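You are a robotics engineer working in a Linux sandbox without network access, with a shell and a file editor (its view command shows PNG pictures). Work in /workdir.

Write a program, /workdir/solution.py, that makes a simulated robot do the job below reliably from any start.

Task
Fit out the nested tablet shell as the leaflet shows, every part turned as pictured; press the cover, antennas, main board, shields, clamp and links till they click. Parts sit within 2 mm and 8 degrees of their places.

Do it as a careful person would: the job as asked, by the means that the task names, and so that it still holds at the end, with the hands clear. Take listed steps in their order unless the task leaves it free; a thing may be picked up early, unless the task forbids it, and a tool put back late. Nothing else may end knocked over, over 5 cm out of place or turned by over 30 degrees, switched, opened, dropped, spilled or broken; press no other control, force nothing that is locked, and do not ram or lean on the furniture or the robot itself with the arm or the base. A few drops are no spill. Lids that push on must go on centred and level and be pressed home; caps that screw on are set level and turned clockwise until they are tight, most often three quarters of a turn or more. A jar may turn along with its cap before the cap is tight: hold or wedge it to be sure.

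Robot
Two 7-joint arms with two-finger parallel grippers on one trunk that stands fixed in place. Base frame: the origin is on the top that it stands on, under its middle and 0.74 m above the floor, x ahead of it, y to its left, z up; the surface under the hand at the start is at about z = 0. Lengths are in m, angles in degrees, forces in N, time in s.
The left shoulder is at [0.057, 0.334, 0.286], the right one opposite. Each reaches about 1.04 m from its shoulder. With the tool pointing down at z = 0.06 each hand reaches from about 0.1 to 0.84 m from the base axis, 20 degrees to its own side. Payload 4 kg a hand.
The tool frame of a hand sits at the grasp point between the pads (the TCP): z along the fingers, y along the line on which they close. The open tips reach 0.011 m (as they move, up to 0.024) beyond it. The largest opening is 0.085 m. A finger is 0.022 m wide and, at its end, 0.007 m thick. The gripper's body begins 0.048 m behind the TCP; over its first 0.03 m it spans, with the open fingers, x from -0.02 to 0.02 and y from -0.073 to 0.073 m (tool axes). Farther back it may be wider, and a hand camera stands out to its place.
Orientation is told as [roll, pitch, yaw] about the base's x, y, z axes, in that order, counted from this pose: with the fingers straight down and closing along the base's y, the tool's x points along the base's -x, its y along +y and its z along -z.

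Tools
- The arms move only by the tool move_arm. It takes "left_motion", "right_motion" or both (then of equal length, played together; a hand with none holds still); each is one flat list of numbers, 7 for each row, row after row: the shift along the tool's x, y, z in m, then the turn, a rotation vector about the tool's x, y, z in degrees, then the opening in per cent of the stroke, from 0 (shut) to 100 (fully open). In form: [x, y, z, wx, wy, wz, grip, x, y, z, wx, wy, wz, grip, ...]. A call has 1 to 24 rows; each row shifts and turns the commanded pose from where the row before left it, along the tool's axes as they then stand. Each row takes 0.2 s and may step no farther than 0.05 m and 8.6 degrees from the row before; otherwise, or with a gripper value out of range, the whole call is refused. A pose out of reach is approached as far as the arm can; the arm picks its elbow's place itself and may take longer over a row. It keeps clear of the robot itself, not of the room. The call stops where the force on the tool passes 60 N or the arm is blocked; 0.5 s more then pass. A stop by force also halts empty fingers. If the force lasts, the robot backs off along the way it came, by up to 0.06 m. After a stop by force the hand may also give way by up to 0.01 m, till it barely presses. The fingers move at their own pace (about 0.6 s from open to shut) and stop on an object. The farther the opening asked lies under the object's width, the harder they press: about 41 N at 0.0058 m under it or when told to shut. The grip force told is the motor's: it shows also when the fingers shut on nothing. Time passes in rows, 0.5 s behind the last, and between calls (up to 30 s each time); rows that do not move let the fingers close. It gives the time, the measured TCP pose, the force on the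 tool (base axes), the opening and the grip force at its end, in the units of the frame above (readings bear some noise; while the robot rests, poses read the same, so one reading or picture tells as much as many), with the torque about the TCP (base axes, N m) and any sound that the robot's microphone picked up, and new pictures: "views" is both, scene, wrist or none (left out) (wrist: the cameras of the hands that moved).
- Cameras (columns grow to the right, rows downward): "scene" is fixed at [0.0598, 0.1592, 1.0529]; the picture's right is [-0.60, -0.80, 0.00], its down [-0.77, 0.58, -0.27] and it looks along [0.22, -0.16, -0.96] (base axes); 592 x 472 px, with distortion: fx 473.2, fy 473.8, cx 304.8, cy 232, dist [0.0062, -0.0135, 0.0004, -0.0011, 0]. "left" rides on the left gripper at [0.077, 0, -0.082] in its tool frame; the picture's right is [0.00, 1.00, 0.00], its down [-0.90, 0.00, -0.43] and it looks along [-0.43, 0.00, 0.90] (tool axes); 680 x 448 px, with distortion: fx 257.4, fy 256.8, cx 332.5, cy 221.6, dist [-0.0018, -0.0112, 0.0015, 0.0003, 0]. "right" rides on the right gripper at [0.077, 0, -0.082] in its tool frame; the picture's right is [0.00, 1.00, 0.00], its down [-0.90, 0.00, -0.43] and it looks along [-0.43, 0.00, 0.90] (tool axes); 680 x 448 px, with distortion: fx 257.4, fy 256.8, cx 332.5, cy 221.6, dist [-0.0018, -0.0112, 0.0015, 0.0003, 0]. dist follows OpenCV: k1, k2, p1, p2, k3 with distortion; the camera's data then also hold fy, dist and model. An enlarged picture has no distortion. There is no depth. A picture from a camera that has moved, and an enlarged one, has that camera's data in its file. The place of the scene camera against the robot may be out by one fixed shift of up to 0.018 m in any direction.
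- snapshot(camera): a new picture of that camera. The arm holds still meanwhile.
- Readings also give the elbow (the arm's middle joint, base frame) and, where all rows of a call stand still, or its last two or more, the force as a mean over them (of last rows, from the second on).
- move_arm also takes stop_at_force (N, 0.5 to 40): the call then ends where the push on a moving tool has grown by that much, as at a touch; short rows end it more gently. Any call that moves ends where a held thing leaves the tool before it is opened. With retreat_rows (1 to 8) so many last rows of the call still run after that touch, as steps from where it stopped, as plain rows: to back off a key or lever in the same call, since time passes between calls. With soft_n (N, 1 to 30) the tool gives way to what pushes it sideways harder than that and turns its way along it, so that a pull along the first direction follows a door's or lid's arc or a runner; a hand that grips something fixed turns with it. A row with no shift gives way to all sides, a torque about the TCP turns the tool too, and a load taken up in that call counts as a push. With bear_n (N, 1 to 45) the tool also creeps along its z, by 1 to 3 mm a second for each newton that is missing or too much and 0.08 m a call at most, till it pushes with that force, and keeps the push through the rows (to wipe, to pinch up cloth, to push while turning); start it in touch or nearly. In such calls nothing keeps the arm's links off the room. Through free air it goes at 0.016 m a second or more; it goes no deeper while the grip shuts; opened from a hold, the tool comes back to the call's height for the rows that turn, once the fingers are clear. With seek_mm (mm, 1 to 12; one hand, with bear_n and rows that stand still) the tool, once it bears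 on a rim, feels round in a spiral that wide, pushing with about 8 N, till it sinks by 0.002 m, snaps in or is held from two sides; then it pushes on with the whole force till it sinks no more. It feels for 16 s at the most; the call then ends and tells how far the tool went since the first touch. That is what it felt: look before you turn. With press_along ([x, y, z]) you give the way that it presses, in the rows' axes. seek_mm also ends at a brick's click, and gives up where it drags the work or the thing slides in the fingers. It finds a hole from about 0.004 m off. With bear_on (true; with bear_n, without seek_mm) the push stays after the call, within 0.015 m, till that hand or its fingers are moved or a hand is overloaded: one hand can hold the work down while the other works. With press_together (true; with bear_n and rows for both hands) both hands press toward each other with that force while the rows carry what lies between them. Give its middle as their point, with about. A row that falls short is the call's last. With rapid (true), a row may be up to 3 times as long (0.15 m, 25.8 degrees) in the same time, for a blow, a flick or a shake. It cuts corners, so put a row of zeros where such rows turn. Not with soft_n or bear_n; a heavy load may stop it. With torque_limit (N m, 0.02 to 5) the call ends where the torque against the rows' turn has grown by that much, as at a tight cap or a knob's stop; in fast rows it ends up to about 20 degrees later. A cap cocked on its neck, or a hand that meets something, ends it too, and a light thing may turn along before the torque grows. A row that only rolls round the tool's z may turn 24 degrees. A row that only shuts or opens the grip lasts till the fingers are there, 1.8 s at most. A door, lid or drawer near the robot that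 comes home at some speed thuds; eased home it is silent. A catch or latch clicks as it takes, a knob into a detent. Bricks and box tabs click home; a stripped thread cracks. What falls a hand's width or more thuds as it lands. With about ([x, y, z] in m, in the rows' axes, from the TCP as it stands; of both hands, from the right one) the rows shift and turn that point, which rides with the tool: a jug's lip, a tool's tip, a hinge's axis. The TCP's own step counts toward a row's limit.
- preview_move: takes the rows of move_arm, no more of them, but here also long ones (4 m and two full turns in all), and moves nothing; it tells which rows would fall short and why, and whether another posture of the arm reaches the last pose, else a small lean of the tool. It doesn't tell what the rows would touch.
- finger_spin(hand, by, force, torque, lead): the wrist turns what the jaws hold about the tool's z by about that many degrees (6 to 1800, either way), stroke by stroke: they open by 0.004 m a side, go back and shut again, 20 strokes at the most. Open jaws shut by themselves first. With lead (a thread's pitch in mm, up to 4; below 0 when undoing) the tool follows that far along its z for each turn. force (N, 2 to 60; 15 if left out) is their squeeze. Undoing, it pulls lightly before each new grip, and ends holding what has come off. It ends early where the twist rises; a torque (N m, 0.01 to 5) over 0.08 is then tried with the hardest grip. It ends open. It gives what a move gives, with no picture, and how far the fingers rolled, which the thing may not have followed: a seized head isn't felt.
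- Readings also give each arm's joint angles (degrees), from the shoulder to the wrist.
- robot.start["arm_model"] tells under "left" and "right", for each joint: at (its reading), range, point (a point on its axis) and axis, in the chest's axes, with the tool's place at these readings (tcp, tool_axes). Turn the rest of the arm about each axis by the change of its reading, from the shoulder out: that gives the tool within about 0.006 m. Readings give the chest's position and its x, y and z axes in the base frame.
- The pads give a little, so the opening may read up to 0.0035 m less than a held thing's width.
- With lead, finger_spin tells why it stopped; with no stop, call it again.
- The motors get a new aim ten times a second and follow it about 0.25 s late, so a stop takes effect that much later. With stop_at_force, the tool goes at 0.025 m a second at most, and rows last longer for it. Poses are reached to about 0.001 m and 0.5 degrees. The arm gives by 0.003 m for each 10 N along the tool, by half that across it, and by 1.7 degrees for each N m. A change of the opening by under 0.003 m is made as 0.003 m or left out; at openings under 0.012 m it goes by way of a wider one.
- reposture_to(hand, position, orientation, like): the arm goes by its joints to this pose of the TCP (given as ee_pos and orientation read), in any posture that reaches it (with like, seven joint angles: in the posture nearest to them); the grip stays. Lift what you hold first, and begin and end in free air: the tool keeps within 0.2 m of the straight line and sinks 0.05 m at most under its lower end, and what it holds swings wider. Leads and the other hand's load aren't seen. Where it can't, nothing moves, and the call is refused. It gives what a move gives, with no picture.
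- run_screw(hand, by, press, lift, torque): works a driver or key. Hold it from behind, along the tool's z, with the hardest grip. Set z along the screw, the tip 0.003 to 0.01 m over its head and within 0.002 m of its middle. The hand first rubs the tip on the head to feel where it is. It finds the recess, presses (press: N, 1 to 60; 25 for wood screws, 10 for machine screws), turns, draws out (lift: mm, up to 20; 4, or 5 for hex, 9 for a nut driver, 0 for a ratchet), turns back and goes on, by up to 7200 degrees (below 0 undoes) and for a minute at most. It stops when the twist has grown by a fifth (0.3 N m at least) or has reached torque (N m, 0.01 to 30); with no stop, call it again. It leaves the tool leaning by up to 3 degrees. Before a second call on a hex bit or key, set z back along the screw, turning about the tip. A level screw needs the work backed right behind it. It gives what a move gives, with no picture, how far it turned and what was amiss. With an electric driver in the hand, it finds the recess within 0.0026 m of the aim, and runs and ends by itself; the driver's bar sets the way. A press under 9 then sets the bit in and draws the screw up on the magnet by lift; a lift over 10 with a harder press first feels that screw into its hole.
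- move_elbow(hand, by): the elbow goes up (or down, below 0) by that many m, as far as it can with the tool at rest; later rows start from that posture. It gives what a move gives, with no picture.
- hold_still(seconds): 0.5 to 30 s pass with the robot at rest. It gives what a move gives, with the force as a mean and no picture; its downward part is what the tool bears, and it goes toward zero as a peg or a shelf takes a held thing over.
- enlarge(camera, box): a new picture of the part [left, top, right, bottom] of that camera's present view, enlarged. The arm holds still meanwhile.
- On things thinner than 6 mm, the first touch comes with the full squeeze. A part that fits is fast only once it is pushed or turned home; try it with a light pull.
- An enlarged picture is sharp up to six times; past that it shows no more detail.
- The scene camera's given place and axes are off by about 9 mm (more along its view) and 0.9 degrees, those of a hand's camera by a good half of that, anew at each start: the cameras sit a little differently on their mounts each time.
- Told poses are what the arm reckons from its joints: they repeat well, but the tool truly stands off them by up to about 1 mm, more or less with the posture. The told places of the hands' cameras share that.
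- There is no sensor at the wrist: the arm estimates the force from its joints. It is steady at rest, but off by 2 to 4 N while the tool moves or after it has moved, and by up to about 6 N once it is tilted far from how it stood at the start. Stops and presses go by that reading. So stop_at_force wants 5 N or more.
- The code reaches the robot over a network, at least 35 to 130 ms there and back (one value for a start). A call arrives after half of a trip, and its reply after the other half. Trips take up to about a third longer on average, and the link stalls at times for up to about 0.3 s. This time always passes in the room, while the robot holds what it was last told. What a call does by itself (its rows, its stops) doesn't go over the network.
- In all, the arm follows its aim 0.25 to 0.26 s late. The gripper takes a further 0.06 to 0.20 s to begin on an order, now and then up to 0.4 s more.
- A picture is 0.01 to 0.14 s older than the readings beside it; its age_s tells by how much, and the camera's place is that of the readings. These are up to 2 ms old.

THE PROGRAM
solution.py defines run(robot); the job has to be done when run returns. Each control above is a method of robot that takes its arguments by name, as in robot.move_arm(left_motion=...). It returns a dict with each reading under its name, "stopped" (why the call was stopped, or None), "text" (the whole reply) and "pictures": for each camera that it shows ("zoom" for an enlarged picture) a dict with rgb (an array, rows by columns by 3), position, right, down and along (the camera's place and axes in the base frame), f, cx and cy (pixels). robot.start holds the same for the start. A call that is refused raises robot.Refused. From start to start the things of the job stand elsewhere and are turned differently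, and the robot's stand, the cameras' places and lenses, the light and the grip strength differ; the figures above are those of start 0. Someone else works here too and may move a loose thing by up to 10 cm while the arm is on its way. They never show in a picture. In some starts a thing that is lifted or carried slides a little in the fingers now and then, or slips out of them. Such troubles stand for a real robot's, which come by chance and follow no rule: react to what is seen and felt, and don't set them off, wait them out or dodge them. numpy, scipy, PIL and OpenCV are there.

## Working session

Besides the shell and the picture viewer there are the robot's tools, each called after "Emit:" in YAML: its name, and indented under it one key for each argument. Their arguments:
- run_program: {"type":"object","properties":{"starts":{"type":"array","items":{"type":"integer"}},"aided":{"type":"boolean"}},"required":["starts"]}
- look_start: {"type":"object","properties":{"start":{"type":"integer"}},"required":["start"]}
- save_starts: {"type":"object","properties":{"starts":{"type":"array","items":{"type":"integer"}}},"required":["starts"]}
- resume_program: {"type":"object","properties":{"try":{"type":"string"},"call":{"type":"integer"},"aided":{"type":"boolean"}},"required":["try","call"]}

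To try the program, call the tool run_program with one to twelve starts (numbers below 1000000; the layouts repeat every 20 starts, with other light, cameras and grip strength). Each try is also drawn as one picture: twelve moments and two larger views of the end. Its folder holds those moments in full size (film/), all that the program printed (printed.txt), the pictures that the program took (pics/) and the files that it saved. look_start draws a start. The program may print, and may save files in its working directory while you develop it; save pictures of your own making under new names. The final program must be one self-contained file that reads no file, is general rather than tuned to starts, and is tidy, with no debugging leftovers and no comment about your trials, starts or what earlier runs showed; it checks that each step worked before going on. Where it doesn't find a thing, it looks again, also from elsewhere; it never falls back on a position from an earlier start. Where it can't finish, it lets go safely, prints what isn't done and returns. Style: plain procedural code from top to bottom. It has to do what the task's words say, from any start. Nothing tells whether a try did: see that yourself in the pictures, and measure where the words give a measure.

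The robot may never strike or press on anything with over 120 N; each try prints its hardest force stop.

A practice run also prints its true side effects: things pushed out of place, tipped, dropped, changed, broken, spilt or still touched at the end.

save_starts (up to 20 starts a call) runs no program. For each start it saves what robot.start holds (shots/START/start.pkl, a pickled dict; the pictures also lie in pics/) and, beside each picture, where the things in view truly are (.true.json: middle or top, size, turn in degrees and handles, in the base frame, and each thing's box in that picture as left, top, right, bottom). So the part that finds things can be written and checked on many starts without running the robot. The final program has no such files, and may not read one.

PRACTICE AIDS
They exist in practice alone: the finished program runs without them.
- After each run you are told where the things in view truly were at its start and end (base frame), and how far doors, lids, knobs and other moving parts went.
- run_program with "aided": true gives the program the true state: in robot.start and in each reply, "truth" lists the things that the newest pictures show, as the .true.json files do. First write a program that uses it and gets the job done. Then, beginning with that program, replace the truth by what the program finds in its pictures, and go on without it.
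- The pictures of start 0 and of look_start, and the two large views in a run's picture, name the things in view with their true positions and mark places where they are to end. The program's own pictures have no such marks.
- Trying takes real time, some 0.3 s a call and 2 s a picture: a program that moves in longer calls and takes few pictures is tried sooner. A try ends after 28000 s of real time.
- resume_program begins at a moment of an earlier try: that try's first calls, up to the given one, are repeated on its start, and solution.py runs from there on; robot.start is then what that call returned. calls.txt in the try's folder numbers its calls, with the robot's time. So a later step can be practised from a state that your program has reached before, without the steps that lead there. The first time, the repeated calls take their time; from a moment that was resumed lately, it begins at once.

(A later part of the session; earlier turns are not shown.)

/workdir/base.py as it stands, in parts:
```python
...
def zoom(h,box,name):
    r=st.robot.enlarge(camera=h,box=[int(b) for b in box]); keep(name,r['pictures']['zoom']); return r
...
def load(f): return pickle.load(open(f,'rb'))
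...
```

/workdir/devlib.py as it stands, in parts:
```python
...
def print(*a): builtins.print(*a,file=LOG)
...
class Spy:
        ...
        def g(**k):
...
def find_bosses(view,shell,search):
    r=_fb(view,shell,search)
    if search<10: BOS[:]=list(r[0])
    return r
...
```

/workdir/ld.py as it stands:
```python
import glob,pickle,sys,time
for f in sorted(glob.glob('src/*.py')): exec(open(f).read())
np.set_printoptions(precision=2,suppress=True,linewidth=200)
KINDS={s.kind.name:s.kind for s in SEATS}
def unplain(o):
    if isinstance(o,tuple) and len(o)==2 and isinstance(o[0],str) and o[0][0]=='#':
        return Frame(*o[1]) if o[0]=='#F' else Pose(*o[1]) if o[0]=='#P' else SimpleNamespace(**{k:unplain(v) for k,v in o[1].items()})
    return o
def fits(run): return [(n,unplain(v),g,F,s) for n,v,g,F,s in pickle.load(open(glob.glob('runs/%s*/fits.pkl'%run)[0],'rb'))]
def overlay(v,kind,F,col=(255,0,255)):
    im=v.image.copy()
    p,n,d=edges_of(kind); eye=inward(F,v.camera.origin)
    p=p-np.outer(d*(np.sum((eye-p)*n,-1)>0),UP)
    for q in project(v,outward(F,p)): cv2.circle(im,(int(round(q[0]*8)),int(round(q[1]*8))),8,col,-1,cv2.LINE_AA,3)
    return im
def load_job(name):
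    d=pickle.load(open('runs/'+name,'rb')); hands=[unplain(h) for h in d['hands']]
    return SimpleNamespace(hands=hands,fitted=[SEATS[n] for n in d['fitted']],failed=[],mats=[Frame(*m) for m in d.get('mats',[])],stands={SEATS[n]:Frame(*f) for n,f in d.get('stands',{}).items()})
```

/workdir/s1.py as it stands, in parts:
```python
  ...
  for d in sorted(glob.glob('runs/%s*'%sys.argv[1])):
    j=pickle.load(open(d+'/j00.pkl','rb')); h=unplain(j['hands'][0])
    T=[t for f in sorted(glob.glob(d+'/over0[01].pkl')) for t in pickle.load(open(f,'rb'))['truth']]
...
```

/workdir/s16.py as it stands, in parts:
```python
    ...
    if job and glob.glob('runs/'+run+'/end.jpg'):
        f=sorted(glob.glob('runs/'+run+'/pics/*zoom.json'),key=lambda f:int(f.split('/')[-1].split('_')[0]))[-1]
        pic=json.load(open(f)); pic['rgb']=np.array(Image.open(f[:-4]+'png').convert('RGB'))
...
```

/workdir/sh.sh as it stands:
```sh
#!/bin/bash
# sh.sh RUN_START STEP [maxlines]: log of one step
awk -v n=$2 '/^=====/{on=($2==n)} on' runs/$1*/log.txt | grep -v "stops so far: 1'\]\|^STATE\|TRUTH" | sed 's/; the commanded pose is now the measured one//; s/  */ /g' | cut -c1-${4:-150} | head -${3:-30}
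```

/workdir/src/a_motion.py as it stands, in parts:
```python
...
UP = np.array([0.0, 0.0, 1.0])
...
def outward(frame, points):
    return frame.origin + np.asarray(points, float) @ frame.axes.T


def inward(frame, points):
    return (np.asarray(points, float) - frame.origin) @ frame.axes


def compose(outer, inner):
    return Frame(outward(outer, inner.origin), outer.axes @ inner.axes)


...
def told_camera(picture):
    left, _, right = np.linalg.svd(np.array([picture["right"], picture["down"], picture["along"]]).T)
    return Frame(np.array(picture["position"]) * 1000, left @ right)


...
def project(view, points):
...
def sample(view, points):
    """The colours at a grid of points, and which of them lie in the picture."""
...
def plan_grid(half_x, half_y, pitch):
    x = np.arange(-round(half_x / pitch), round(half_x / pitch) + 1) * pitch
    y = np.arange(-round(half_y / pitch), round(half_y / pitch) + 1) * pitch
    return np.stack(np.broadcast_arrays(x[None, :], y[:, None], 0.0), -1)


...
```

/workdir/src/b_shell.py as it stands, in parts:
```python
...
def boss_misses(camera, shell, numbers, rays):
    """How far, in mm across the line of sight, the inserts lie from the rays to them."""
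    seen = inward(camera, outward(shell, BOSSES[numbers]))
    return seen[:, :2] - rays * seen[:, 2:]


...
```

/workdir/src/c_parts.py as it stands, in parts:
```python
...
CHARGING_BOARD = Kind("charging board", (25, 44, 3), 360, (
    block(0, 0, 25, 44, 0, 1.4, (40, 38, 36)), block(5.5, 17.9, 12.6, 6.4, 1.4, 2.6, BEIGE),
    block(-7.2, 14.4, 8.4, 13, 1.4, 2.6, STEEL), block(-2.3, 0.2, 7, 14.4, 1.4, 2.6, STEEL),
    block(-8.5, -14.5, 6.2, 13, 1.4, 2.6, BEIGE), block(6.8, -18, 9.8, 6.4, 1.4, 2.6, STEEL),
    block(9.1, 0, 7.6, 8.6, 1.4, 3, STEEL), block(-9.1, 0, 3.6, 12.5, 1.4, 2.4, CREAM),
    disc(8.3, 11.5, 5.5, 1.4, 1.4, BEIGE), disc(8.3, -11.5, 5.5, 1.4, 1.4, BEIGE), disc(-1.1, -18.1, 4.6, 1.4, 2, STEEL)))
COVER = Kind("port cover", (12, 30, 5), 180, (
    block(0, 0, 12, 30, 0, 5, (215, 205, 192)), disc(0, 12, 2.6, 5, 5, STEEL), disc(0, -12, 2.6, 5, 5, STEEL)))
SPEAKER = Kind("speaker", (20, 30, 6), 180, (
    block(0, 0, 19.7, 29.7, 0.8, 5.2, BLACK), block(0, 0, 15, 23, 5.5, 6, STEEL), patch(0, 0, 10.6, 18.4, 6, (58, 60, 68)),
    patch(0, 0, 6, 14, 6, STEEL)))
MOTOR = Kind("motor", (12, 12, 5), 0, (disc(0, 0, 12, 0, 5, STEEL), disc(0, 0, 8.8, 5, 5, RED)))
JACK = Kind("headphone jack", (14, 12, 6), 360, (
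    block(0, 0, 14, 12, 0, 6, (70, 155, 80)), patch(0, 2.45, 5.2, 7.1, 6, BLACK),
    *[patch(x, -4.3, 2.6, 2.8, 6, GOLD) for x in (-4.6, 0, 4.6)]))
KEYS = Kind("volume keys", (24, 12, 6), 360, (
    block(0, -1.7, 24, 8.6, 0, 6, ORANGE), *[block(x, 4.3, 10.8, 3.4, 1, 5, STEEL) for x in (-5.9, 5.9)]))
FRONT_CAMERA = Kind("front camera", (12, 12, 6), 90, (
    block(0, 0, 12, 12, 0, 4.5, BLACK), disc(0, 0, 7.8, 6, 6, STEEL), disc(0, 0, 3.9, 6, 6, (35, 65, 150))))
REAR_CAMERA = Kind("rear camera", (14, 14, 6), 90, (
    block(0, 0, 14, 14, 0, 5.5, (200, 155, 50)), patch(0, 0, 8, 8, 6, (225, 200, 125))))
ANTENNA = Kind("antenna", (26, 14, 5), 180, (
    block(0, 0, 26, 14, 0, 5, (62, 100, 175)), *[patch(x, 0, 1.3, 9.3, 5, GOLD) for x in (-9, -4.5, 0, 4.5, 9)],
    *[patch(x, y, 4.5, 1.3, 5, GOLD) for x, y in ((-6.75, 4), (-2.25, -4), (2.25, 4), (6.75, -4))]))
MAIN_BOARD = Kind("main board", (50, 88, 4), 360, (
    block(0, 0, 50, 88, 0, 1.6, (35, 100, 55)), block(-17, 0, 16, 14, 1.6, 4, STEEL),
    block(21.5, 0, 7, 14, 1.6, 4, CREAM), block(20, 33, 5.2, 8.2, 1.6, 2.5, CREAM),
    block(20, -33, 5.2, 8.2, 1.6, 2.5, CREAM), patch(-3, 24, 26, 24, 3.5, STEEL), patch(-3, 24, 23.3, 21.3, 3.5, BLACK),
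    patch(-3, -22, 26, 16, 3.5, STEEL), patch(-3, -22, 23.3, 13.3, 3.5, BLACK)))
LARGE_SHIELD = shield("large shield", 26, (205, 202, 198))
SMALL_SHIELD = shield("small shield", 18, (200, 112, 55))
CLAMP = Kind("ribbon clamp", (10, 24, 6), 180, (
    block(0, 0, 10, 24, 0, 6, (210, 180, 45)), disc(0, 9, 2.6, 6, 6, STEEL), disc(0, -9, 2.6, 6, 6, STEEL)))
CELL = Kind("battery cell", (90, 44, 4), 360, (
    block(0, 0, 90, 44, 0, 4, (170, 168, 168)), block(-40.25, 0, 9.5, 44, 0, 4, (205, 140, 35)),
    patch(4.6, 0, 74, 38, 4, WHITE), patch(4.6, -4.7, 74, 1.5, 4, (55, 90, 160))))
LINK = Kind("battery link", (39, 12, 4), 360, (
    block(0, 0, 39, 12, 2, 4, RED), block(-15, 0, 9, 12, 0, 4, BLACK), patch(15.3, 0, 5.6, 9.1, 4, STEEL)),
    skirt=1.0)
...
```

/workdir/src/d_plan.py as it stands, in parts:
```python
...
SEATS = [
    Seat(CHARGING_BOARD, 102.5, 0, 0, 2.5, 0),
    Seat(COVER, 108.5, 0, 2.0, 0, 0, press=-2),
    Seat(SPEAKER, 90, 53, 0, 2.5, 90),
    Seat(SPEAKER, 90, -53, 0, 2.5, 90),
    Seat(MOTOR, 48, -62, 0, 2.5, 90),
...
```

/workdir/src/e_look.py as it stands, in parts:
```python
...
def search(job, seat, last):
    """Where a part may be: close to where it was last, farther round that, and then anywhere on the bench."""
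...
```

View /workdir/runs/034_start101/film.png

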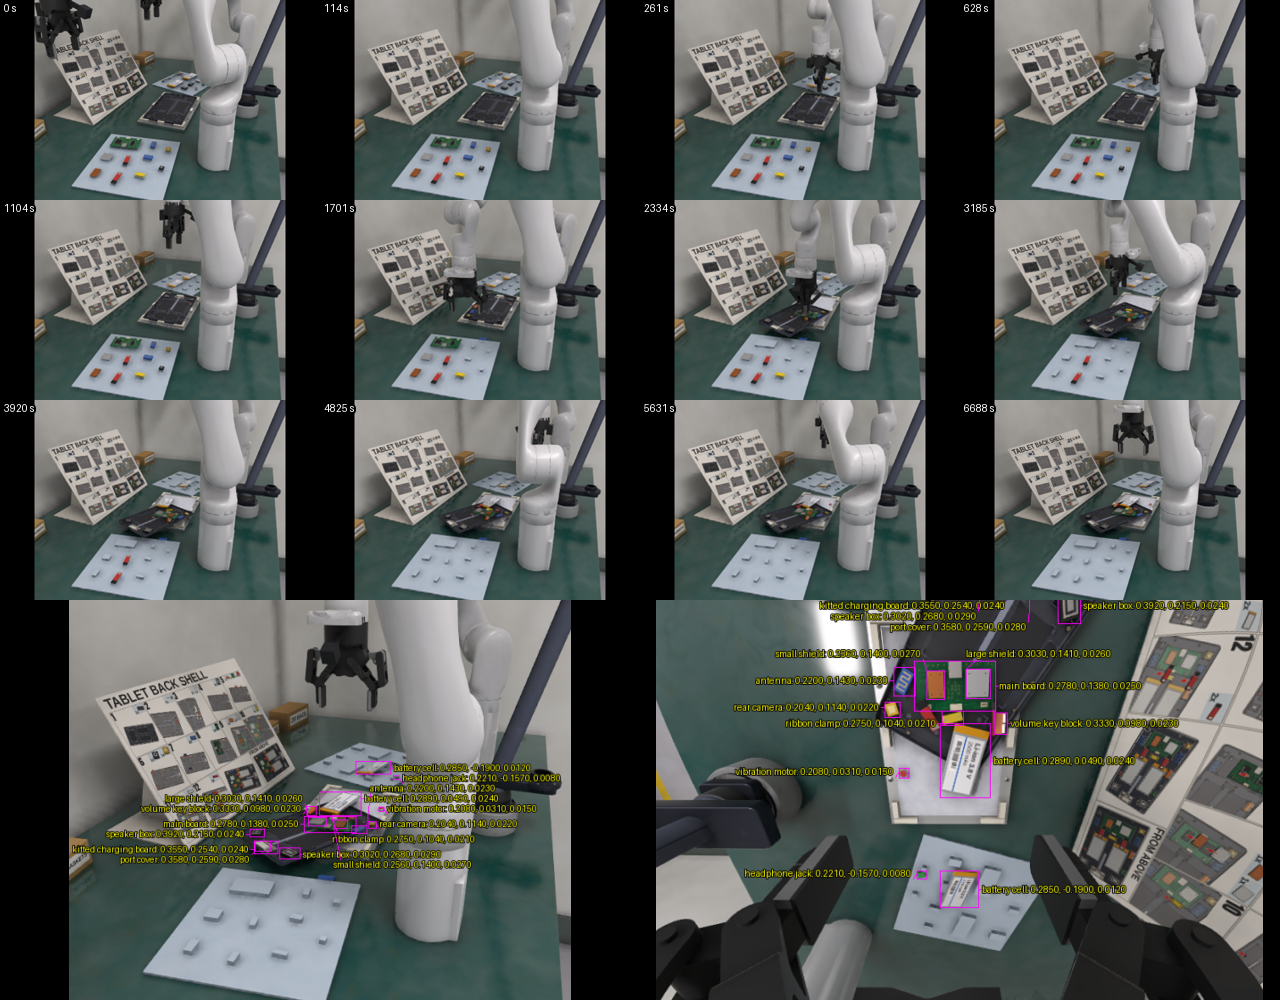

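```bash
cd /workdir && cat > lg2.sh <<'E'
#!/bin/bash
python3 lg.py "$@" | sed 's/ [0-9]*:[lr]\(-\?[0-9]\+\)\?\b//g; s/DEV DROP at /D/g; s/GAVE UP could not be fitted/GAVEUP/g; s/what looks like is something else/else/g; s/do not get down beside /notdown/g; s/did not close on /noclose/g; s/the \(left\|right\) hand did not get through (something holds it back)/heldback/g; s/the \(left\|right\) hand did not get through (stopped in[^>]*/stopped/g; s/\.\]/]/g; s/\. / /g; s/held thing left the tool/SLIP/g' | tr -s ' \n' | grep -v '^ *$' | grep -v '^ *[0-9]*: [lr][-0-9]* <D0.[0-9]*> [lr][-0-9]* ok *$' | cut -c1-${W:-230}
E
chmod +x lg2.sh; sed -i 's/\[:1800\]/[:9000]/' lg.py; ./lg2.sh 034_start101 | sed -n '5,8p'; ./lg2.sh 034_start104 | sed -n '5,7p'; ./lg2.sh 034_start103 034_start108 034_start110 034_start117 034_start112; grep -c "DEV DROP" runs/034*/log.txt | tr '\n' ' '
```

```text
 8: l-25 <REST [ 19 -31 0] 0> l ok
 10: <notthere> l-20 <D0.36> <notthere>*5 r [1462 r SLIP] <stopped> r <noclose> <GAVEUP>
 11: l <heldback> [1519 l force on the tool changed by as much as was] <heldback> <OFFSEAT [-1.43 -2.23 9.56] -0.1 tilt 5.4> <DRAG [1 2] 0> [1600 l force on the tool passed its limit at 62 N ] <NOT HOME> <OFFSEAT [-0.75 -1.36 8.99
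 12: l <heldback> [1772 l force on the tool changed by as much as was] <notthere>*2 r <noclose> <notthere> r <noclose> <notthere> r <noclose> <notthere> <GAVEUP>
 8: l-25 <REST [ 19 -31 0] 0> <D0.62> <DRAG [ 1 20] 0> <DRAG [ 1 -2] 0>*2 <DRAG [-0 2] 0> <DRAG [ 0 -2] 0> <DRAG [0 2] 0>*2 <DRAG [ 0 -2] 0> <GAVEUP>
 9: l-10 <D0.63> r <REST [19 31 0] 0> r ok
 10: l-15 <D0.55> <notthere>*3 r [1602 r SLIP] <stopped> <NOT HOME> <DRAG [-0 0] -0> <NOT HOME> <DRAG [-1 0] -1> <GAVEUP>
## 034_start103 cannot 0 elbow 15 
 0: r-25 <NOT HOME> <DRAG [-2 0] -0> ok
 1: r25 <D0.57> r-10 <REST [19 31 0] 0> l ok
 2: r-15 <REST [19 31 0] 0> r ok
 3: r-20 <D0.76> <DRAG [18 4] 0> r-30 <REST [280.15 -56.62 -0.5 ] -94> <SLID 27 0.0 sup0 0.36 sup 0.36 gap 30.0> <heldback> [474 r force on the tool changed by as much as was] r-20 ok
 5: r-10 <REST [19 31 0] 0> <D0.19> r-10 <REST [19 31 0] -45> r ok
 7: r <D0.33> <GAVEUP>
 8: r <D0.13> r <SLID 57 2.0 sup0 0.50 sup 0.76 gap 13.9> ok
 10: l <noclose> [1125 l SLIP] l <noclose> l <REST [ 19 -31 0] 0> l ok
 12: l <D0.97> l <noclose> <else> <DRAG [ 7 -3] -4> <OFFSEAT [-2.85 0.64 2.09] 0.7 tilt 0.0> <DRAG [ 2 -2] -1> ok
 16: r <REST [19 31 4] 0> l ok
 18: l ok <RECHECK 2> ok <RECHECK 3> <OFFSEAT [1.67 0.15 9.67] 0.0 tilt 0.1> <DRAG [-2 1] 0> ok <RECHECK 4> ok <RECHECK 5> ok <RECHECK 6> ok <RECHECK 7> l <noclose> <GAVEUP> <RECHECK 8> ok <END real 3435s>
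## 034_start108 cannot 0 elbow 16 
 1: r-25 <D0.69> r-10 <REST [19 31 0] 0> l ok
 5: r <D0.97> <notthere>*3 <GAVEUP>
 6: r <REST [19 31 0] 0> r ok
 10: l <D0.97> l10 <REST [ 19 -31 0] 0> l ok
 11: l <D0.28> l <noclose> <DRAG [ 6 -37] 0> <DRAG [ 5 -34] 0> <DRAG [ -1 -12] 0> l <noclose> l <noclose> r <noclose> <DRAG [-1 8] 0> <GAVEUP>
 14: r <D0.74> <notthere>*8 <GAVEUP>
 15: r <heldback> [1645 r force on the tool changed by as much as was] <OFFSEAT [-0.23 2.13 3.18] 1.2 tilt 8.8> <DRAG [ 0 -2] -1> <NOT HOME>*2 <DRAG [-0 0] 0> <NOT HOME> l <noclose> <OFFSEAT [0.05 2.27 3.43] -0.8 tilt 0.0> r <held
 16: r-10 <REST [19 31 4] 0> <D0.51> <notthere>*4 <GAVEUP>
 18: l <D0.60> l ok <RECHECK 2> ok <RECHECK 3> ok <RECHECK 4> ok <RECHECK 5> <notthere> <GAVEUP> <RECHECK 6> ok <RECHECK 7> ok <RECHECK 8> ok <END real 5884s>
## 034_start110 cannot 0 elbow 17 
 2: l <D0.39> l <notdown> r <notdown> r <REST [19 31 0] 0> r ok
 5: l <D0.98> <notthere>*4 <GAVEUP>
 7: l-10 <D0.08> <notthere> <GAVEUP>
 9: l <D0.32> l <REST [19 31 0] 0> l ok
 16: l <D0.25> l <notdown> <notthere>*3 <GAVEUP>
 18: l-10 <D0.88> r <noclose> <DRAG [38 -0] 0> <notthere>*2 l <noclose> r <noclose> r <noclose> <DRAG [38 -0] 0> <GAVEUP> <RECHECK 2> ok <RECHECK 3> ok <RECHECK 4> ok <RECHECK 5> <notthere>*3 <GAVEUP> <RECHECK 6> ok <RECHECK 7> <n
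## 034_start117 cannot 0 elbow 16 
 1: l <D0.23> l <noclose> l <OFFSEAT [0.18 3.07 0.84] 0.3 tilt 0.1> <DRAG [ 0 -3] -0> ok
 2: l <D0.26> l <REST [19 31 0] 0> l ok
 4: l <D0.63> l <noclose> <notthere> l <notdown> <DRAG [-5 6] 0> l ok
 5: l <D0.35> l <REST [ 19 -31 0] 0> l <SLID 47 -1.5 sup0 0.55 sup 0.73 gap 14.0> ok
 6: l [795 l SLIP] <noclose> l <D0.20> l <noclose> l <noclose> r-25 <REST [405.5 -86.98 -0.5 ] 63> l ok
 7: l-10 <D0.09> <GAVEUP>
 10: <notthere> l-15 <D0.08> <notthere>*5 <GAVEUP>
 12: l10 <D0.43> l <REST [ 19 -31 0] 0> l ok
 14: l <D0.44> <notthere>*8 <GAVEUP>
 18: l ok <RECHECK 2> ok <RECHECK 3> ok <RECHECK 4> ok <RECHECK 5> ok <RECHECK 6> ok <RECHECK 7> <else> <GAVEUP> <RECHECK 8> ok <END real 4699s>
## 034_start112 cannot 2 elbow 12 
 2: l10 <D0.59> <notthere>*2 l <SLID 16 1.5 sup0 0.62 sup 0.80 gap 19.9> ok
 3: <notthere>*9 <GAVEUP>
 5: l-10 <REST [19 31 0] 0> <D0.07> <notthere> <GAVEUP>
 9: r <D0.83> r <REST [19 31 0] 0> r ok
 11: r <D0.45> <DRAG [ -2 -38] 0> <notthere> <DRAG [ -2 -38] 0> <notthere> <DRAG [ -2 -38] 0> <notthere> <DRAG [ -2 -38] 0> <notthere> <GAVEUP>
 15: l <D0.44> <else> <notthere> r10 ok
 16: <notthere> <else> <notthere> <GAVEUP>
 18: l <D0.66> <notthere>*3 r-10 ok <RECHECK 2> ok <RECHECK 3> <DRAG [-0 5] -0> <notthere>*8 <GAVEUP> <RECHECK 4> ok <RECHECK 5> <notthere>*4 <GAVEUP> <RECHECK 6> ok <RECHECK 7> ok <RECHECK 8> ok <END real 6469s>
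runs/034_start101/log.txt:9 runs/034_start103/log.txt:8 runs/034_start104/log.txt:11 runs/034_start108/log.txt:9 runs/034_start110/log.txt:10 runs/034_start112/log.txt:8 runs/034_start117/log.txt:13 runs/034_start119/log.txt:11 
```

```bash
cd /workdir && cat > s17.py <<'E'
from ld import *
import re
KN={'kitted charging board':CHARGING_BOARD,'vibration motor':MOTOR,'headphone jack':JACK,'volume key block':KEYS,'rear camera':REAR_CAMERA,'front camera':FRONT_CAMERA,'battery cell':CELL,'speaker box':SPEAKER,'port cover':COVER,'ribbon clamp':CLAMP,'main board':MAIN_BOARD,'large shield':LARGE_SHIELD,'small shield':SMALL_SHIELD,'antenna':ANTENNA,'battery link':LINK}
rows=[]
for f in sorted(glob.glob('runs/%s*/log.txt'%sys.argv[1])):
    d=f[:-7]; txt=open(f).read()
    for blk in txt.split('===== ')[1:]:
        n=int(blk.split()[0]); blk=blk.split('RECHECK')[0]
        m=re.search(r'(DEV DROP|held thing left the tool\); trying).*?over#(\d+) \w+ at (-?\d+) (-?\d+)',blk,re.S)
        if not m: continue
        o=pickle.load(open(d+'over%02d.pkl'%int(m.group(2)),'rb')); h=unplain(o['pics'][0][0]); at=np.array([int(m.group(3)),int(m.group(4))])
        T=[(inward(h.shell,np.array(t['centre'])*1000),t) for t in o['truth'] if KN.get(t['name']) is SEATS[n].kind]
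        ok='GAVE UP' not in blk
        if not T: rows.append((n,d[-4:-1],'?',ok,m.group(2))); continue
        p,t=min(T,key=lambda x:np.linalg.norm(x[0][:2]-at))
        rows.append((n,d[-4:-1],'(%4.0f,%4.0f) d%3.0f foot %2.0f tilt %3d'%(*p[:2],np.linalg.norm(p[:2]-at),t['foot_top_z'][0]*1000,t['tilt']),ok,m.group(2)))
for r in sorted(rows):
    if not r[3] or 'tilt   0' not in r[2]: print('%2d %-8s'%(r[0],SEATS[r[0]].kind.name[:8]),r[1],r[2],'ok' if r[3] else 'FAIL','o'+r[4])
print(len(rows),sum(r[3] for r in rows))
E
python3 s17.py 034
```

```text
 1 port cov 108 ( 192, -31) d 34 foot  1 tilt  12 ok o8
 1 port cov 110 ( 253, -22) d 53 foot  5 tilt 180 ok o8
 1 port cov 117 ( 286, -87) d 58 foot  5 tilt 180 ok o8
 1 port cov 119 ( 292, -86) d 71 foot  5 tilt 180 FAIL o8
 2 speaker  104 ( 147,  37) d 59 foot  0 tilt 180 ok o9
 2 speaker  112 ( 146,  -3) d 27 foot  0 tilt 148 ok o9
 4 motor    117 ( 182, -39) d102 foot  0 tilt 180 ok o11
 4 motor    119 ( 226, -99) d 25 foot  0 tilt 180 FAIL o16
 5 headphon 101 ( 237, -49) d201 foot  5 tilt 180 FAIL o14
 5 headphon 108 (  34,  54) d 14 foot 14 tilt 165 FAIL o10
 5 headphon 110 (  47,  64) d  6 foot 14 tilt 180 FAIL o12
 5 headphon 112 ( 298,-130) d 46 foot  5 tilt 180 FAIL o29
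 5 headphon 119 ( 253,-102) d 50 foot  5 tilt 180 FAIL o54
 6 volume k 104 ( 161,  31) d 72 foot  0 tilt 149 ok o41
 6 volume k 117 ( 336, -57) d 60 foot  5 tilt 180 ok o24
 7 front ca 103 (-278,-110) d 35 foot  5 tilt  90 FAIL o13
 7 front ca 104 (-316, -73) d 47 foot  5 tilt 180 FAIL o42
 7 front ca 110 (-255,-124) d 33 foot  5 tilt  90 FAIL o47
 7 front ca 117 (-313, -56) d 58 foot  5 tilt 180 FAIL o27
 8 rear cam 104 (-108, -54) d 61 foot 13 tilt  18 FAIL o87
10 antenna  101 ( -62,  59) d142 foot 14 tilt   0 FAIL o62
10 antenna  104 (-158, -31) d 66 foot  0 tilt 180 FAIL o89
10 antenna  117 ( -61,  60) d176 foot 14 tilt   0 FAIL o64
11 main boa 108 (-180,  33) d 41 foot  5 tilt   0 FAIL o46
11 main boa 112 (-165,  21) d 43 foot  0 tilt   5 FAIL o76
11 main boa 117 (-189,  62) d 29 foot  1 tilt  14 ok o99
12 large sh 103 ( -84,  26) d 13 foot 17 tilt   5 ok o51
13 small sh 101 (-282,  29) d 62 foot  7 tilt  17 FAIL o111
13 small sh 110 (-143,  -6) d 36 foot  0 tilt  25 ok o84
13 small sh 119 (-288,  -5) d 38 foot  5 tilt  31 ok o141
14 ribbon c 108 ( -97, -27) d 33 foot 14 tilt 176 FAIL o51
14 ribbon c 117 (-202,  22) d 40 foot  5 tilt 180 FAIL o101
14 ribbon c 119 ( -89, -11) d 34 foot 14 tilt   8 ok o142
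15 battery  101 ( 240,  23) d 45 foot  5 tilt  14 FAIL o115
15 battery  104 ( 141,  51) d 52 foot  0 tilt  17 FAIL o170
15 battery  110 (  77,   3) d 46 foot 14 tilt   5 ok o85
15 battery  112 ( 141,  -9) d 40 foot  5 tilt  13 ok o80
15 battery  117 (  66,  17) d 33 foot 14 tilt   5 ok o136
15 battery  119 ( 184,  11) d 46 foot  0 tilt   3 ok o157
16 battery  108 ( 161, -14) d 44 foot  0 tilt  13 FAIL o89
16 battery  110 ( 295, -23) d 47 foot  5 tilt  11 FAIL o86
16 battery  119 (  44, -31) d 26 foot 12 tilt   0 FAIL o158
17 battery  104 ? FAIL o221
17 battery  108 ? ok o124
17 battery  117 ? ok o137
18 battery  108 ? ok o125
18 battery  110 ? FAIL o122
18 battery  112 ? ok o130
18 battery  119 ? FAIL o193
79 51
```

```bash
cd /workdir && grep -l "left the tool); trying" runs/0[23]*/log.txt | tr '\n' ' '; echo; ls -d runs/02[0-9]* runs/03[0-3]* | cut -d/ -f2 | cut -d_ -f1 | uniq -c | tr '\n' ' '; echo; cat > s18.py <<'E'
from ld import *
KN={'kitted charging board':CHARGING_BOARD,'vibration motor':MOTOR,'headphone jack':JACK,'volume key block':KEYS,'rear camera':REAR_CAMERA,'front camera':FRONT_CAMERA,'battery cell':CELL,'speaker box':SPEAKER,'port cover':COVER,'ribbon clamp':CLAMP,'main board':MAIN_BOARD,'large shield':LARGE_SHIELD,'small shield':SMALL_SHIELD,'antenna':ANTENNA,'battery link':LINK}
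best={}
for f in sorted(glob.glob('runs/034*/over*.pkl')):
    o=pickle.load(open(f,'rb'))
    if o['step']==0: continue
    h,v,m,hf=o['pics'][0]; v=unplain(v)
    for t in o['truth']:
        if t['name'] in KN and t['tilt']>60:
            c=np.array(t['centre'])*1000; px=project(v,c); res=v.focal[0]/np.linalg.norm(c-v.camera.origin)
            if not (40<px[0]<v.image.shape[1]-40 and 40<px[1]<v.image.shape[0]-40): continue
            key=(t['name'],round(t['tilt']/45),f[14:17])
            if res>best.get(key,(0,))[0]:
                r=int(20*res); im=cv2.getRectSubPix(v.image,(2*r,2*r),tuple(map(float,px))); im=cv2.resize(im,(220,220),interpolation=cv2.INTER_CUBIC)
                cv2.putText(im,'%s %d %s'%(t['name'][:10],t['tilt'],f[14:17]),(2,14),0,0.5,(255,0,255),1); best[key]=(res,im)
ims=[best[k][1] for k in sorted(best)]; ims+=[ims[0]*0]*(-len(ims)%8)
cv2.imwrite('v/t.png',np.vstack([np.hstack(ims[i:i+8]) for i in range(0,len(ims),8)])[...,::-1])
E
python3 s18.py
```

```text
      1 020       1 021       1 022       1 023       4 024       1 025       1 026       1 027       1 028       6 029       6 030      10 031       8 032      12 033 
```

View /workdir/v/t.png

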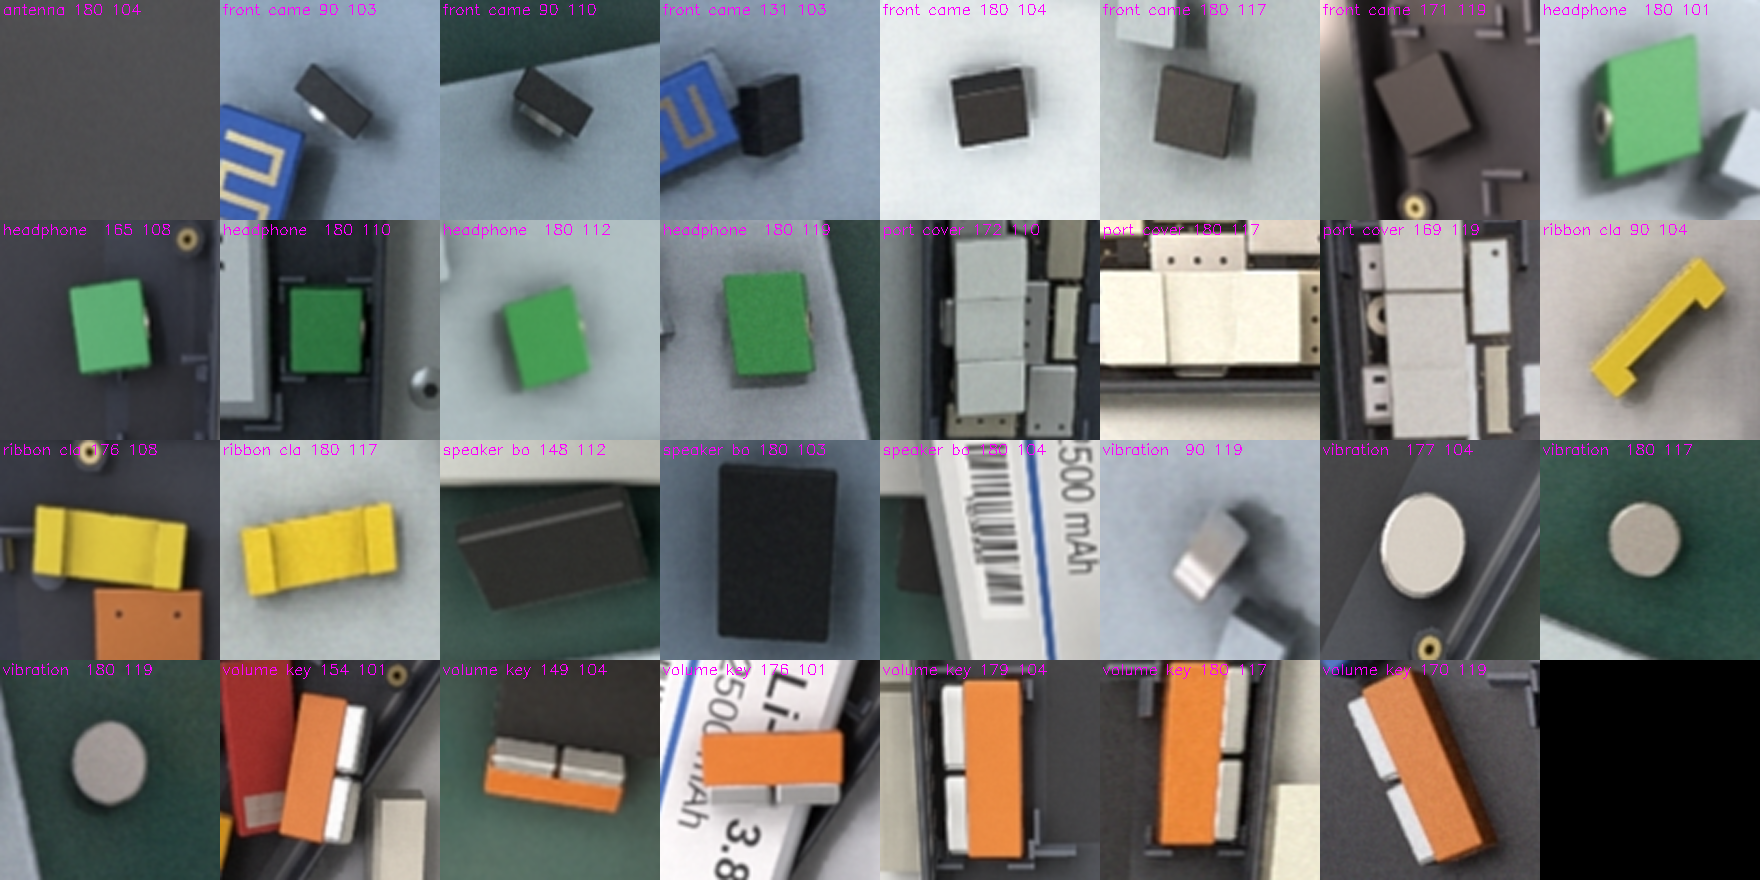

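```bash
cd /workdir && grep -c "did not get through (stopped.*left the tool" runs/0[23]*/log.txt | grep -v ":0" | tr '\n' ' '; echo; for r in 029 030 031 033; do for f in runs/$r*/log.txt; do echo -n "${f:5:12}:$(grep -c '^  carry' $f)/$(grep -c 'DEV DROP' $f) "; done; echo; done; for f in $(grep -l "did not get through (stopped.*left the tool" runs/0[23]*/log.txt | grep -v 034); do echo "## $f"; grep -B7 -A4 "did not get through (stopped.*left the tool" $f | grep "carry\|left the tool'\|left the tool;\|exam\|open\|hold\|SLID" | cut -c1-130; done | head -70
```

```text
runs/024_start2/log.txt:1 runs/024_start8/log.txt:1 runs/031_start45/log.txt:1 runs/033_start82/log.txt:2 runs/033_start84/log.txt:2 runs/033_start92/log.txt:2 runs/034_start101/log.txt:2 runs/034_start104/log.txt:2 runs/034_start119/log.txt:2 
029_start21/:0/0 029_start22/:21/0 029_start23/:0/0 029_start24/:0/0 029_start28/:0/0 029_start30/:0/0 
030_start21/:0/0 030_start23/:0/0 030_start24/:0/0 030_start28/:0/0 030_start30/:0/0 030_start37/:0/0 
031_start21/:18/0 031_start40/:19/0 031_start42/:18/0 031_start43/:21/0 031_start44/:21/0 031_start45/:19/0 031_start46/:8/0 031_start47/:19/0 031_start48/:23/0 031_start50/:28/0 
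033_start81/:20/0 033_start82/:31/0 033_start83/:22/0 033_start84/:21/0 033_start85/:20/0 033_start86/:20/0 033_start88/:20/0 033_start90/:19/0 033_start91/:19/0 033_start92/:24/0 033_start97/:19/0 033_start99/:19/0 
## runs/024_start2/log.txt
  carry 6.1 left [-339.92  131.5    -2.5 ] 80 -> [19. 31.  0.] 0 grip 270 0 [0.  0.  0.2] drop 0.1
   open 23.0 gap 27.9 sq 17.8 F [-0.3  0.6 -0.3]
   ## 630 move_arm ['stopped in row 17 (left hand): the held thing left the tool; the commanded pose is now the measured one']
the left hand did not get through (stopped in row 17 (left hand): the held thing left the tool; the commanded pose is now the meas
## runs/024_start8/log.txt
  carry 8.3 right [359.45  39.63  -0.5 ] 31 -> [102.5   0.    0. ] 0 grip 180 -30 [-7.5   0.    1.77] drop 4.4
   open 39.0 gap 44.0 sq 22.1 F [ 0.1  0.7 -0.4]
   ## 120 move_arm ['stopped in row 8 (right hand): the held thing left the tool; the commanded pose is now the measured one']
the right hand did not get through (stopped in row 8 (right hand): the held thing left the tool; the commanded pose is now the mea
## runs/031_start45/log.txt
   exam#75 l sup 0.81/1 [254.  -19.9] z 13.2 yaw -12 tilt 0.8 moved 2.7 | true [-0.2 -0.4 -0.2] tilt 0
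  carry left grip 180 0 [0.  0.  0.3] drop 0.0 d 609
   open 39.0 gap 44.0 sq 19.6 F [ 0.9  1.1 -0.9] t=1521.7
   ## 1146 move_arm t=1523 ['stopped in row 4 (left hand): the held thing left the tool; the commanded pose is now the measured on
the left hand did not get through (stopped in row 4 (left hand): the held thing left the tool; the commanded pose is now the measu
   exam#77 l sup 0.90/1 [254.6 -20.4] z 13.1 yaw -12 tilt 0.7 moved 0.8 | true [ 0.2  0.2 -0.1] tilt 0
  carry left grip 0 0 [0.  0.  0.3] drop 0.0 d 609
## runs/033_start82/log.txt
   exam#8 l sup 1.00/1 [262.9 -85.3] z 12.7 yaw -172 tilt 0.8 moved 0.7 | true [ 0.3 -0.2  0.3] tilt 0
  carry left grip 270 0 [0.  0.  1.8] drop 1.2 d 598
   open 15.0 gap 20.0 sq 17.8 F [-0.5 -0.1  1.4] t=292.4
   ## 222 move_arm t=294 ['stopped in row 4 (left hand): the held thing left the tool; the commanded pose is now the measured one'
the left hand did not get through (stopped in row 4 (left hand): the held thing left the tool; the commanded pose is now the measu
   exam#10 l sup 1.00/1 [261.2 -88.2] z 12.4 yaw -177 tilt 0.8 moved 0.2 | true [0.1 0.1 0.6] tilt 0
  carry left grip 90 0 [0.  0.  1.8] drop 1.2 d 595
   exam#45 l sup 1.00/1 [-342.6   13.2] z 13.5 yaw -102 tilt 1.0 moved 0.4 | true [  44.6 -280.4    0. ] tilt 0
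  carry left grip 270 0 [0.  1.  1.6] drop 1.2 d 285
   open 21.0 gap 26.0 sq 18.4 F [-1.3  1.3  1.1] t=789.9
   ## 695 move_arm t=794 ['stopped in row 9 (left hand): the held thing left the tool; the commanded pose is now the measured one'
the left hand did not get through (stopped in row 9 (left hand): the held thing left the tool; the commanded pose is now the measu
   exam#47 l sup 1.00/1 [-228.4  -20.3] z 0.4 yaw -114 tilt 0.9 moved 0.2 | true [  78.5 -166.3   13.1] tilt 0
  carry left grip 270 0 [0.  1.  1.6] drop 1.2 d 258
## runs/033_start84/log.txt
   open 19.0 gap 24.0 sq 19.3 F [ 0.9  0.8 -1. ] t=550.4
  SLID 26 1.5 sup0 0.29 sup 0.63 gap 24.0
   ## 444 move_arm t=567 ['stopped in row 1 (left hand): the held thing left the tool; the commanded pose is now the measured one'
the left hand did not get through (stopped in row 1 (left hand): the held thing left the tool; the commanded pose is now the measu
   exam#27 l sup 0.94/1 [-16.9  62.2] z 20.8 yaw -1 tilt 8.3 moved 0.9 | true [ 0.7 -1.  -7.8] tilt 0
   exam#71 l sup 0.98/1 [-312.1   36.4] z 11.8 yaw -10 tilt 1.3 moved 0.2
  carry left grip 0 0 [0.  0.  0.6] drop 0.7 d 275
   open 7.0 gap 12.0 sq 21.4 F [ 0.7 -0.8  0.2] t=1401.2
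   ## 1100 move_arm t=1407 ['stopped in row 16 (left hand): the held thing left the tool; the commanded pose is now the measured o
the left hand did not get through (stopped in row 16 (left hand): the held thing left the tool; the commanded pose is now the meas
   exam#73 l sup 1.00/2 [-41.2  32.5] z 16.9 yaw -2 tilt 1.3 moved 5.5
## runs/033_start92/log.txt
   exam#47 r sup 0.96/1 [-240.3   38.4] z 12.6 yaw -3 tilt 0.4 moved 0.4 | true [ 0.6 -0.4  0.4] tilt 0
  carry right grip 270 0 [-0.  -0.  -1.2] drop 2.5 d 634
   open 45.0 gap 50.0 sq 23.6 F [ 0.6  2.  -0.6] t=886.3
   ## 766 move_arm t=890 ['stopped in row 10 (right hand): the held thing left the tool; the commanded pose is now the measured on
the right hand did not get through (stopped in row 10 (right hand): the held thing left the tool; the commanded pose is now the me
   exam#49 r sup 0.93/1 [-78.8   2.6] z 16.6 yaw 0 tilt 3.0 moved 0.3 | true [0.5 0.1 0.4] tilt 4
  carry right grip 270 0 [ 0.   23.   -1.01] drop 2.6 d 477
   open 45.0 gap 50.0 sq 19.8 F [-1.1  0.   0.8] t=1059.6
   hold 58 0.25 sup0 0.71 sup 0.73 gap 50.0
   ## 880 move_arm t=1070 ['stopped in row 3 (left hand): the held thing left the tool; the commanded pose is now the measured one
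the left hand did not get through (stopped in row 3 (left hand): the held thing left the tool; the commanded pose is now the measu
   exam#59 l sup 0.94/1 [-74.4  -1.8] z 16.5 yaw -0 tilt 0.8 moved 0.2 | true [ 1.6 -1.   0.5] tilt 0
```

```bash
cd /workdir; for a in "119 4" "117 4" "108 11" "112 11" "110 16" "108 16" "110 18"; do set -- $a; echo "## $a"; ./sh.sh 034_start$1 $2 400 125 | grep -A200 "DEV DROP" | grep "exam\|DRAG\|carry\|open\|heldback\|holds it" | head -6; done
```

```text
## 119 4
 exam#31 l sup 0.69/30 [222.7 -99.9] z -23.6 yaw 94 tilt 33.5 moved 3.1 | true [-0.2 -1.8 24.5] tilt 180
 DRAG [-0. 8.] 0
the left hand did not get through (something holds it back); trying again
 exam#32 l sup 0.68/30 [ 222.7 -100. ] z -23.3 yaw 93 tilt 27.1 moved 3.1 | true [-0.1 -2.1 24.1] tilt 180
 DRAG [-0. 8.] 0
the left hand did not get through (something holds it back); trying again
## 117 4
 exam#28 l sup 0.71/30 [180.2 -39.3] z 3.4 yaw 92 tilt 25.3 moved 0.6 | true [-0.1 -1.1 -2.6] tilt 180
 carry left grip 90 0 [0. 6.5 1.6] drop 1.2 d 571
 open 7.0 gap 7.6 sq 0.2 F [-0.7 0.2 2. ] t=636.0
 exam#30 l sup 0.77/30 [180.1 -40.1] z 1.9 yaw 88 tilt 29.6 moved 0.6 | true [ 0.9 -2.3 -1. ] tilt 180
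 exam#31 r sup 0.58/30 [180.8 -40.2] z 0.0 yaw -93 tilt 25.2 moved 0.7 | true [-0.3 -0.2 0.7] tilt 180
 exam#32 r sup 0.68/30 [180.4 -40.2] z 2.6 yaw 87 tilt 28.7 moved 10.8 | true [ 0.6 1.4 -1.8] tilt 180
## 108 11
 exam#62 l sup 0.96/1 [-180.1 33.3] z 4.6 yaw 9 tilt 0.3 moved 0.2 | true [ 0. -0.2 0.4] tilt 0
 carry left grip 270 0 [ -0. -37.5 0.3] drop 2.5 d 434
 open 45.0 gap 45.2 sq 0.5 F [ 0.1 -1.2 1.6] t=1500.6
 exam#64 l sup 0.98/1 [-177.9 33.8] z 4.6 yaw 10 tilt 0.6 moved 0.2 | true [0.6 0. 0.4] tilt 0
 DRAG [ 6. -37.] 0
 exam#65 l sup 0.98/1 [-171.9 -0.7] z 4.8 yaw 9 tilt 0.6 moved 3.1 | true [-0. 0.1 0.2] tilt 0
## 112 11
 exam#63 r sup 0.95/1 [-165.5 20.4] z 2.0 yaw -2 tilt 5.1 moved 0.3 | true [ 0.2 -0.6 1. ] tilt 5
 DRAG [ -2. -38.] 0
 exam#64 r sup 0.28/59 [-162.2 -23.4] z 14.8 yaw -163 tilt 40.6 moved 7.7 | true [ 42.7 2.5 -14.3] tilt 0
 exam#65 r sup 0.94/1 [-165.1 20.4] z 0.2 yaw -3 tilt 0.1 moved 0.4 | true [ 0.2 -0.4 -0.2] tilt 0
 DRAG [ -2. -38.] 0
 exam#66 r sup 0.24/59 [-159. -23.4] z 9.7 yaw -160 tilt 39.7 moved 10.2 | true [42.9 5. -9.2] tilt 0
## 110 16
 exam#89 l sup 0.79/59 [297.3 -23.7] z 10.1 yaw 21 tilt 10.3 moved 1.0 | true [ 0.9 2.2 -0.1] tilt 11
 carry left grip 180 0 [ 1. -0. 1.19] drop 0.0 d 475
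 exam#91 r sup 0.62/59 [296.4 -21.6] z 9.8 yaw 21 tilt 10.8 moved 1.5 | true [-0.7 1.1 0.2] tilt 11
 exam#92 r sup 0.28/59 [225.3 -51.8] z 3.4 yaw -155 tilt 10.2 moved 2.2 | true [ 29.7 -70.3 6.7] tilt 11
 exam#93 l sup 0.21/59 [302.1 -43.6] z 17.4 yaw 20 tilt 40.2 moved 9.7 | true [20. 6.4 -7. ] tilt 11
## 108 16
 exam#111 l sup 0.58/59 [162. -13.6] z 14.6 yaw 24 tilt 10.6 moved 0.6 | true [-0.8 1.3 -3.5] tilt 13
 exam#112 l sup 0.28/59 [ 89. -41.1] z 15.7 yaw -158 tilt 11.0 moved 4.5 | true [ 26.9 -71.6 -4.7] tilt 13
 exam#113 r sup 0.25/59 [ 97.1 -70.8] z 0.8 yaw -150 tilt 0.5 moved 8.0 | true [ 56.6 -63.8 10.2] tilt 13
 exam#114 r sup 0.21/59 [-115.3 6.5] z 11.9 yaw 131 tilt 26.0 moved 2.5 | true [ 28.4 -135.7 3.3] tilt 4
## 110 18
 exam#100 l sup 0.96/2 [-37.2 32.2] z 17.7 yaw -0 tilt 0.9 moved 10.0
 exam#101 r sup 1.00/1 [-38.4 32.8] z 16.8 yaw -0 tilt 0.8 moved 1.3
 carry right grip 0 0 [0. 0. 3.] drop 0.0 d 670
 open 7.0 gap 7.3 sq 0.0 F [1.6 0.6 2.5] t=3027.4
 exam#103 l sup 0.99/2 [-37.1 32. ] z 17.0 yaw 0 tilt 1.0 moved 13.5
 DRAG [38. -0.] 0
```

```bash
cd /workdir
cat > s19.py <<'E'
from ld import *
import json
from PIL import Image
run='033_start85'; job=load_job(run+'/j00.pkl'); fs=sorted(glob.glob('runs/'+run+'/pics/*zoom.json'),key=lambda f:int(f.split('/')[-1].split('_')[0]))[:5]
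V=[]
for f in fs:
    pic=json.load(open(f)); rgb=np.array(Image.open(f[:-4]+'png').convert('RGB')); best=None
    for h in job.hands:
        v=SimpleNamespace(image=rgb,camera=compose(told_camera(pic),h.mount_error),focal=np.array([pic['f']]*2),dist=None,centre=np.array([pic['cx'],pic['cy']])-0.5)
        nb,rays=find_bosses(v,h.shell,3.0)
        if len(nb)>3:
            m=np.abs(boss_misses(v.camera,h.shell,nb,rays)).mean()
            if best is None or m<best[0]: best=(m,h,v)
    if best: V.append(best)
ims=[]
for z in (-1.5,7):
    L=[]
    for m,h,v in V:
        c,ins=sample(v,outward(h.shell,plan_grid(145,100,1/3)+UP*z)); c[~ins]=np.nan; L.append(c)
    im=np.nan_to_num(np.nanmean(L,0)).astype(np.uint8)[::-1].copy()
    for x in range(-140,141,20): cv2.line(im,((x+145)*3,0),((x+145)*3,8),(255,0,255)); cv2.putText(im,str(x),((x+145)*3-12,20),0,0.35,(255,0,255))
    for y in range(-80,81,20): cv2.line(im,(0,(100-y)*3),(8,(100-y)*3),(255,0,255)); cv2.putText(im,str(y),(9,(100-y)*3+4),0,0.35,(255,0,255))
    ims.append(im)
cv2.imwrite('v/t.png',np.hstack(ims)[...,::-1])
for name,(x,y,a,b) in dict(block=(0,78,18,9),screw=(60,81,5,4),edge=(30,87,10,3),wall=(-40,72,10,2.5)).items():
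    r=[]
    for z in np.arange(-5,14.1,0.5):
        L=[]
        for m,h,v in V:
            c,ins=sample(v,outward(h.shell,plan_grid(a,b,0.3)+[x,y,z])); g=c.mean(-1)
            if ins.all(): L.append((g-g.mean())/g.std())
        r.append((np.var(L,0).mean(),z))
    print(name,len(L),min(r))
E
python3 s19.py 2>/dev/null
```

```text
block 4 (np.float32(0.10030333), np.float64(4.5))
screw 5 (np.float32(0.34829256), np.float64(-0.5))
edge 3 (np.float32(0.046351273), np.float64(-2.0))
wall 5 (np.float32(0.05544873), np.float64(6.5))
```

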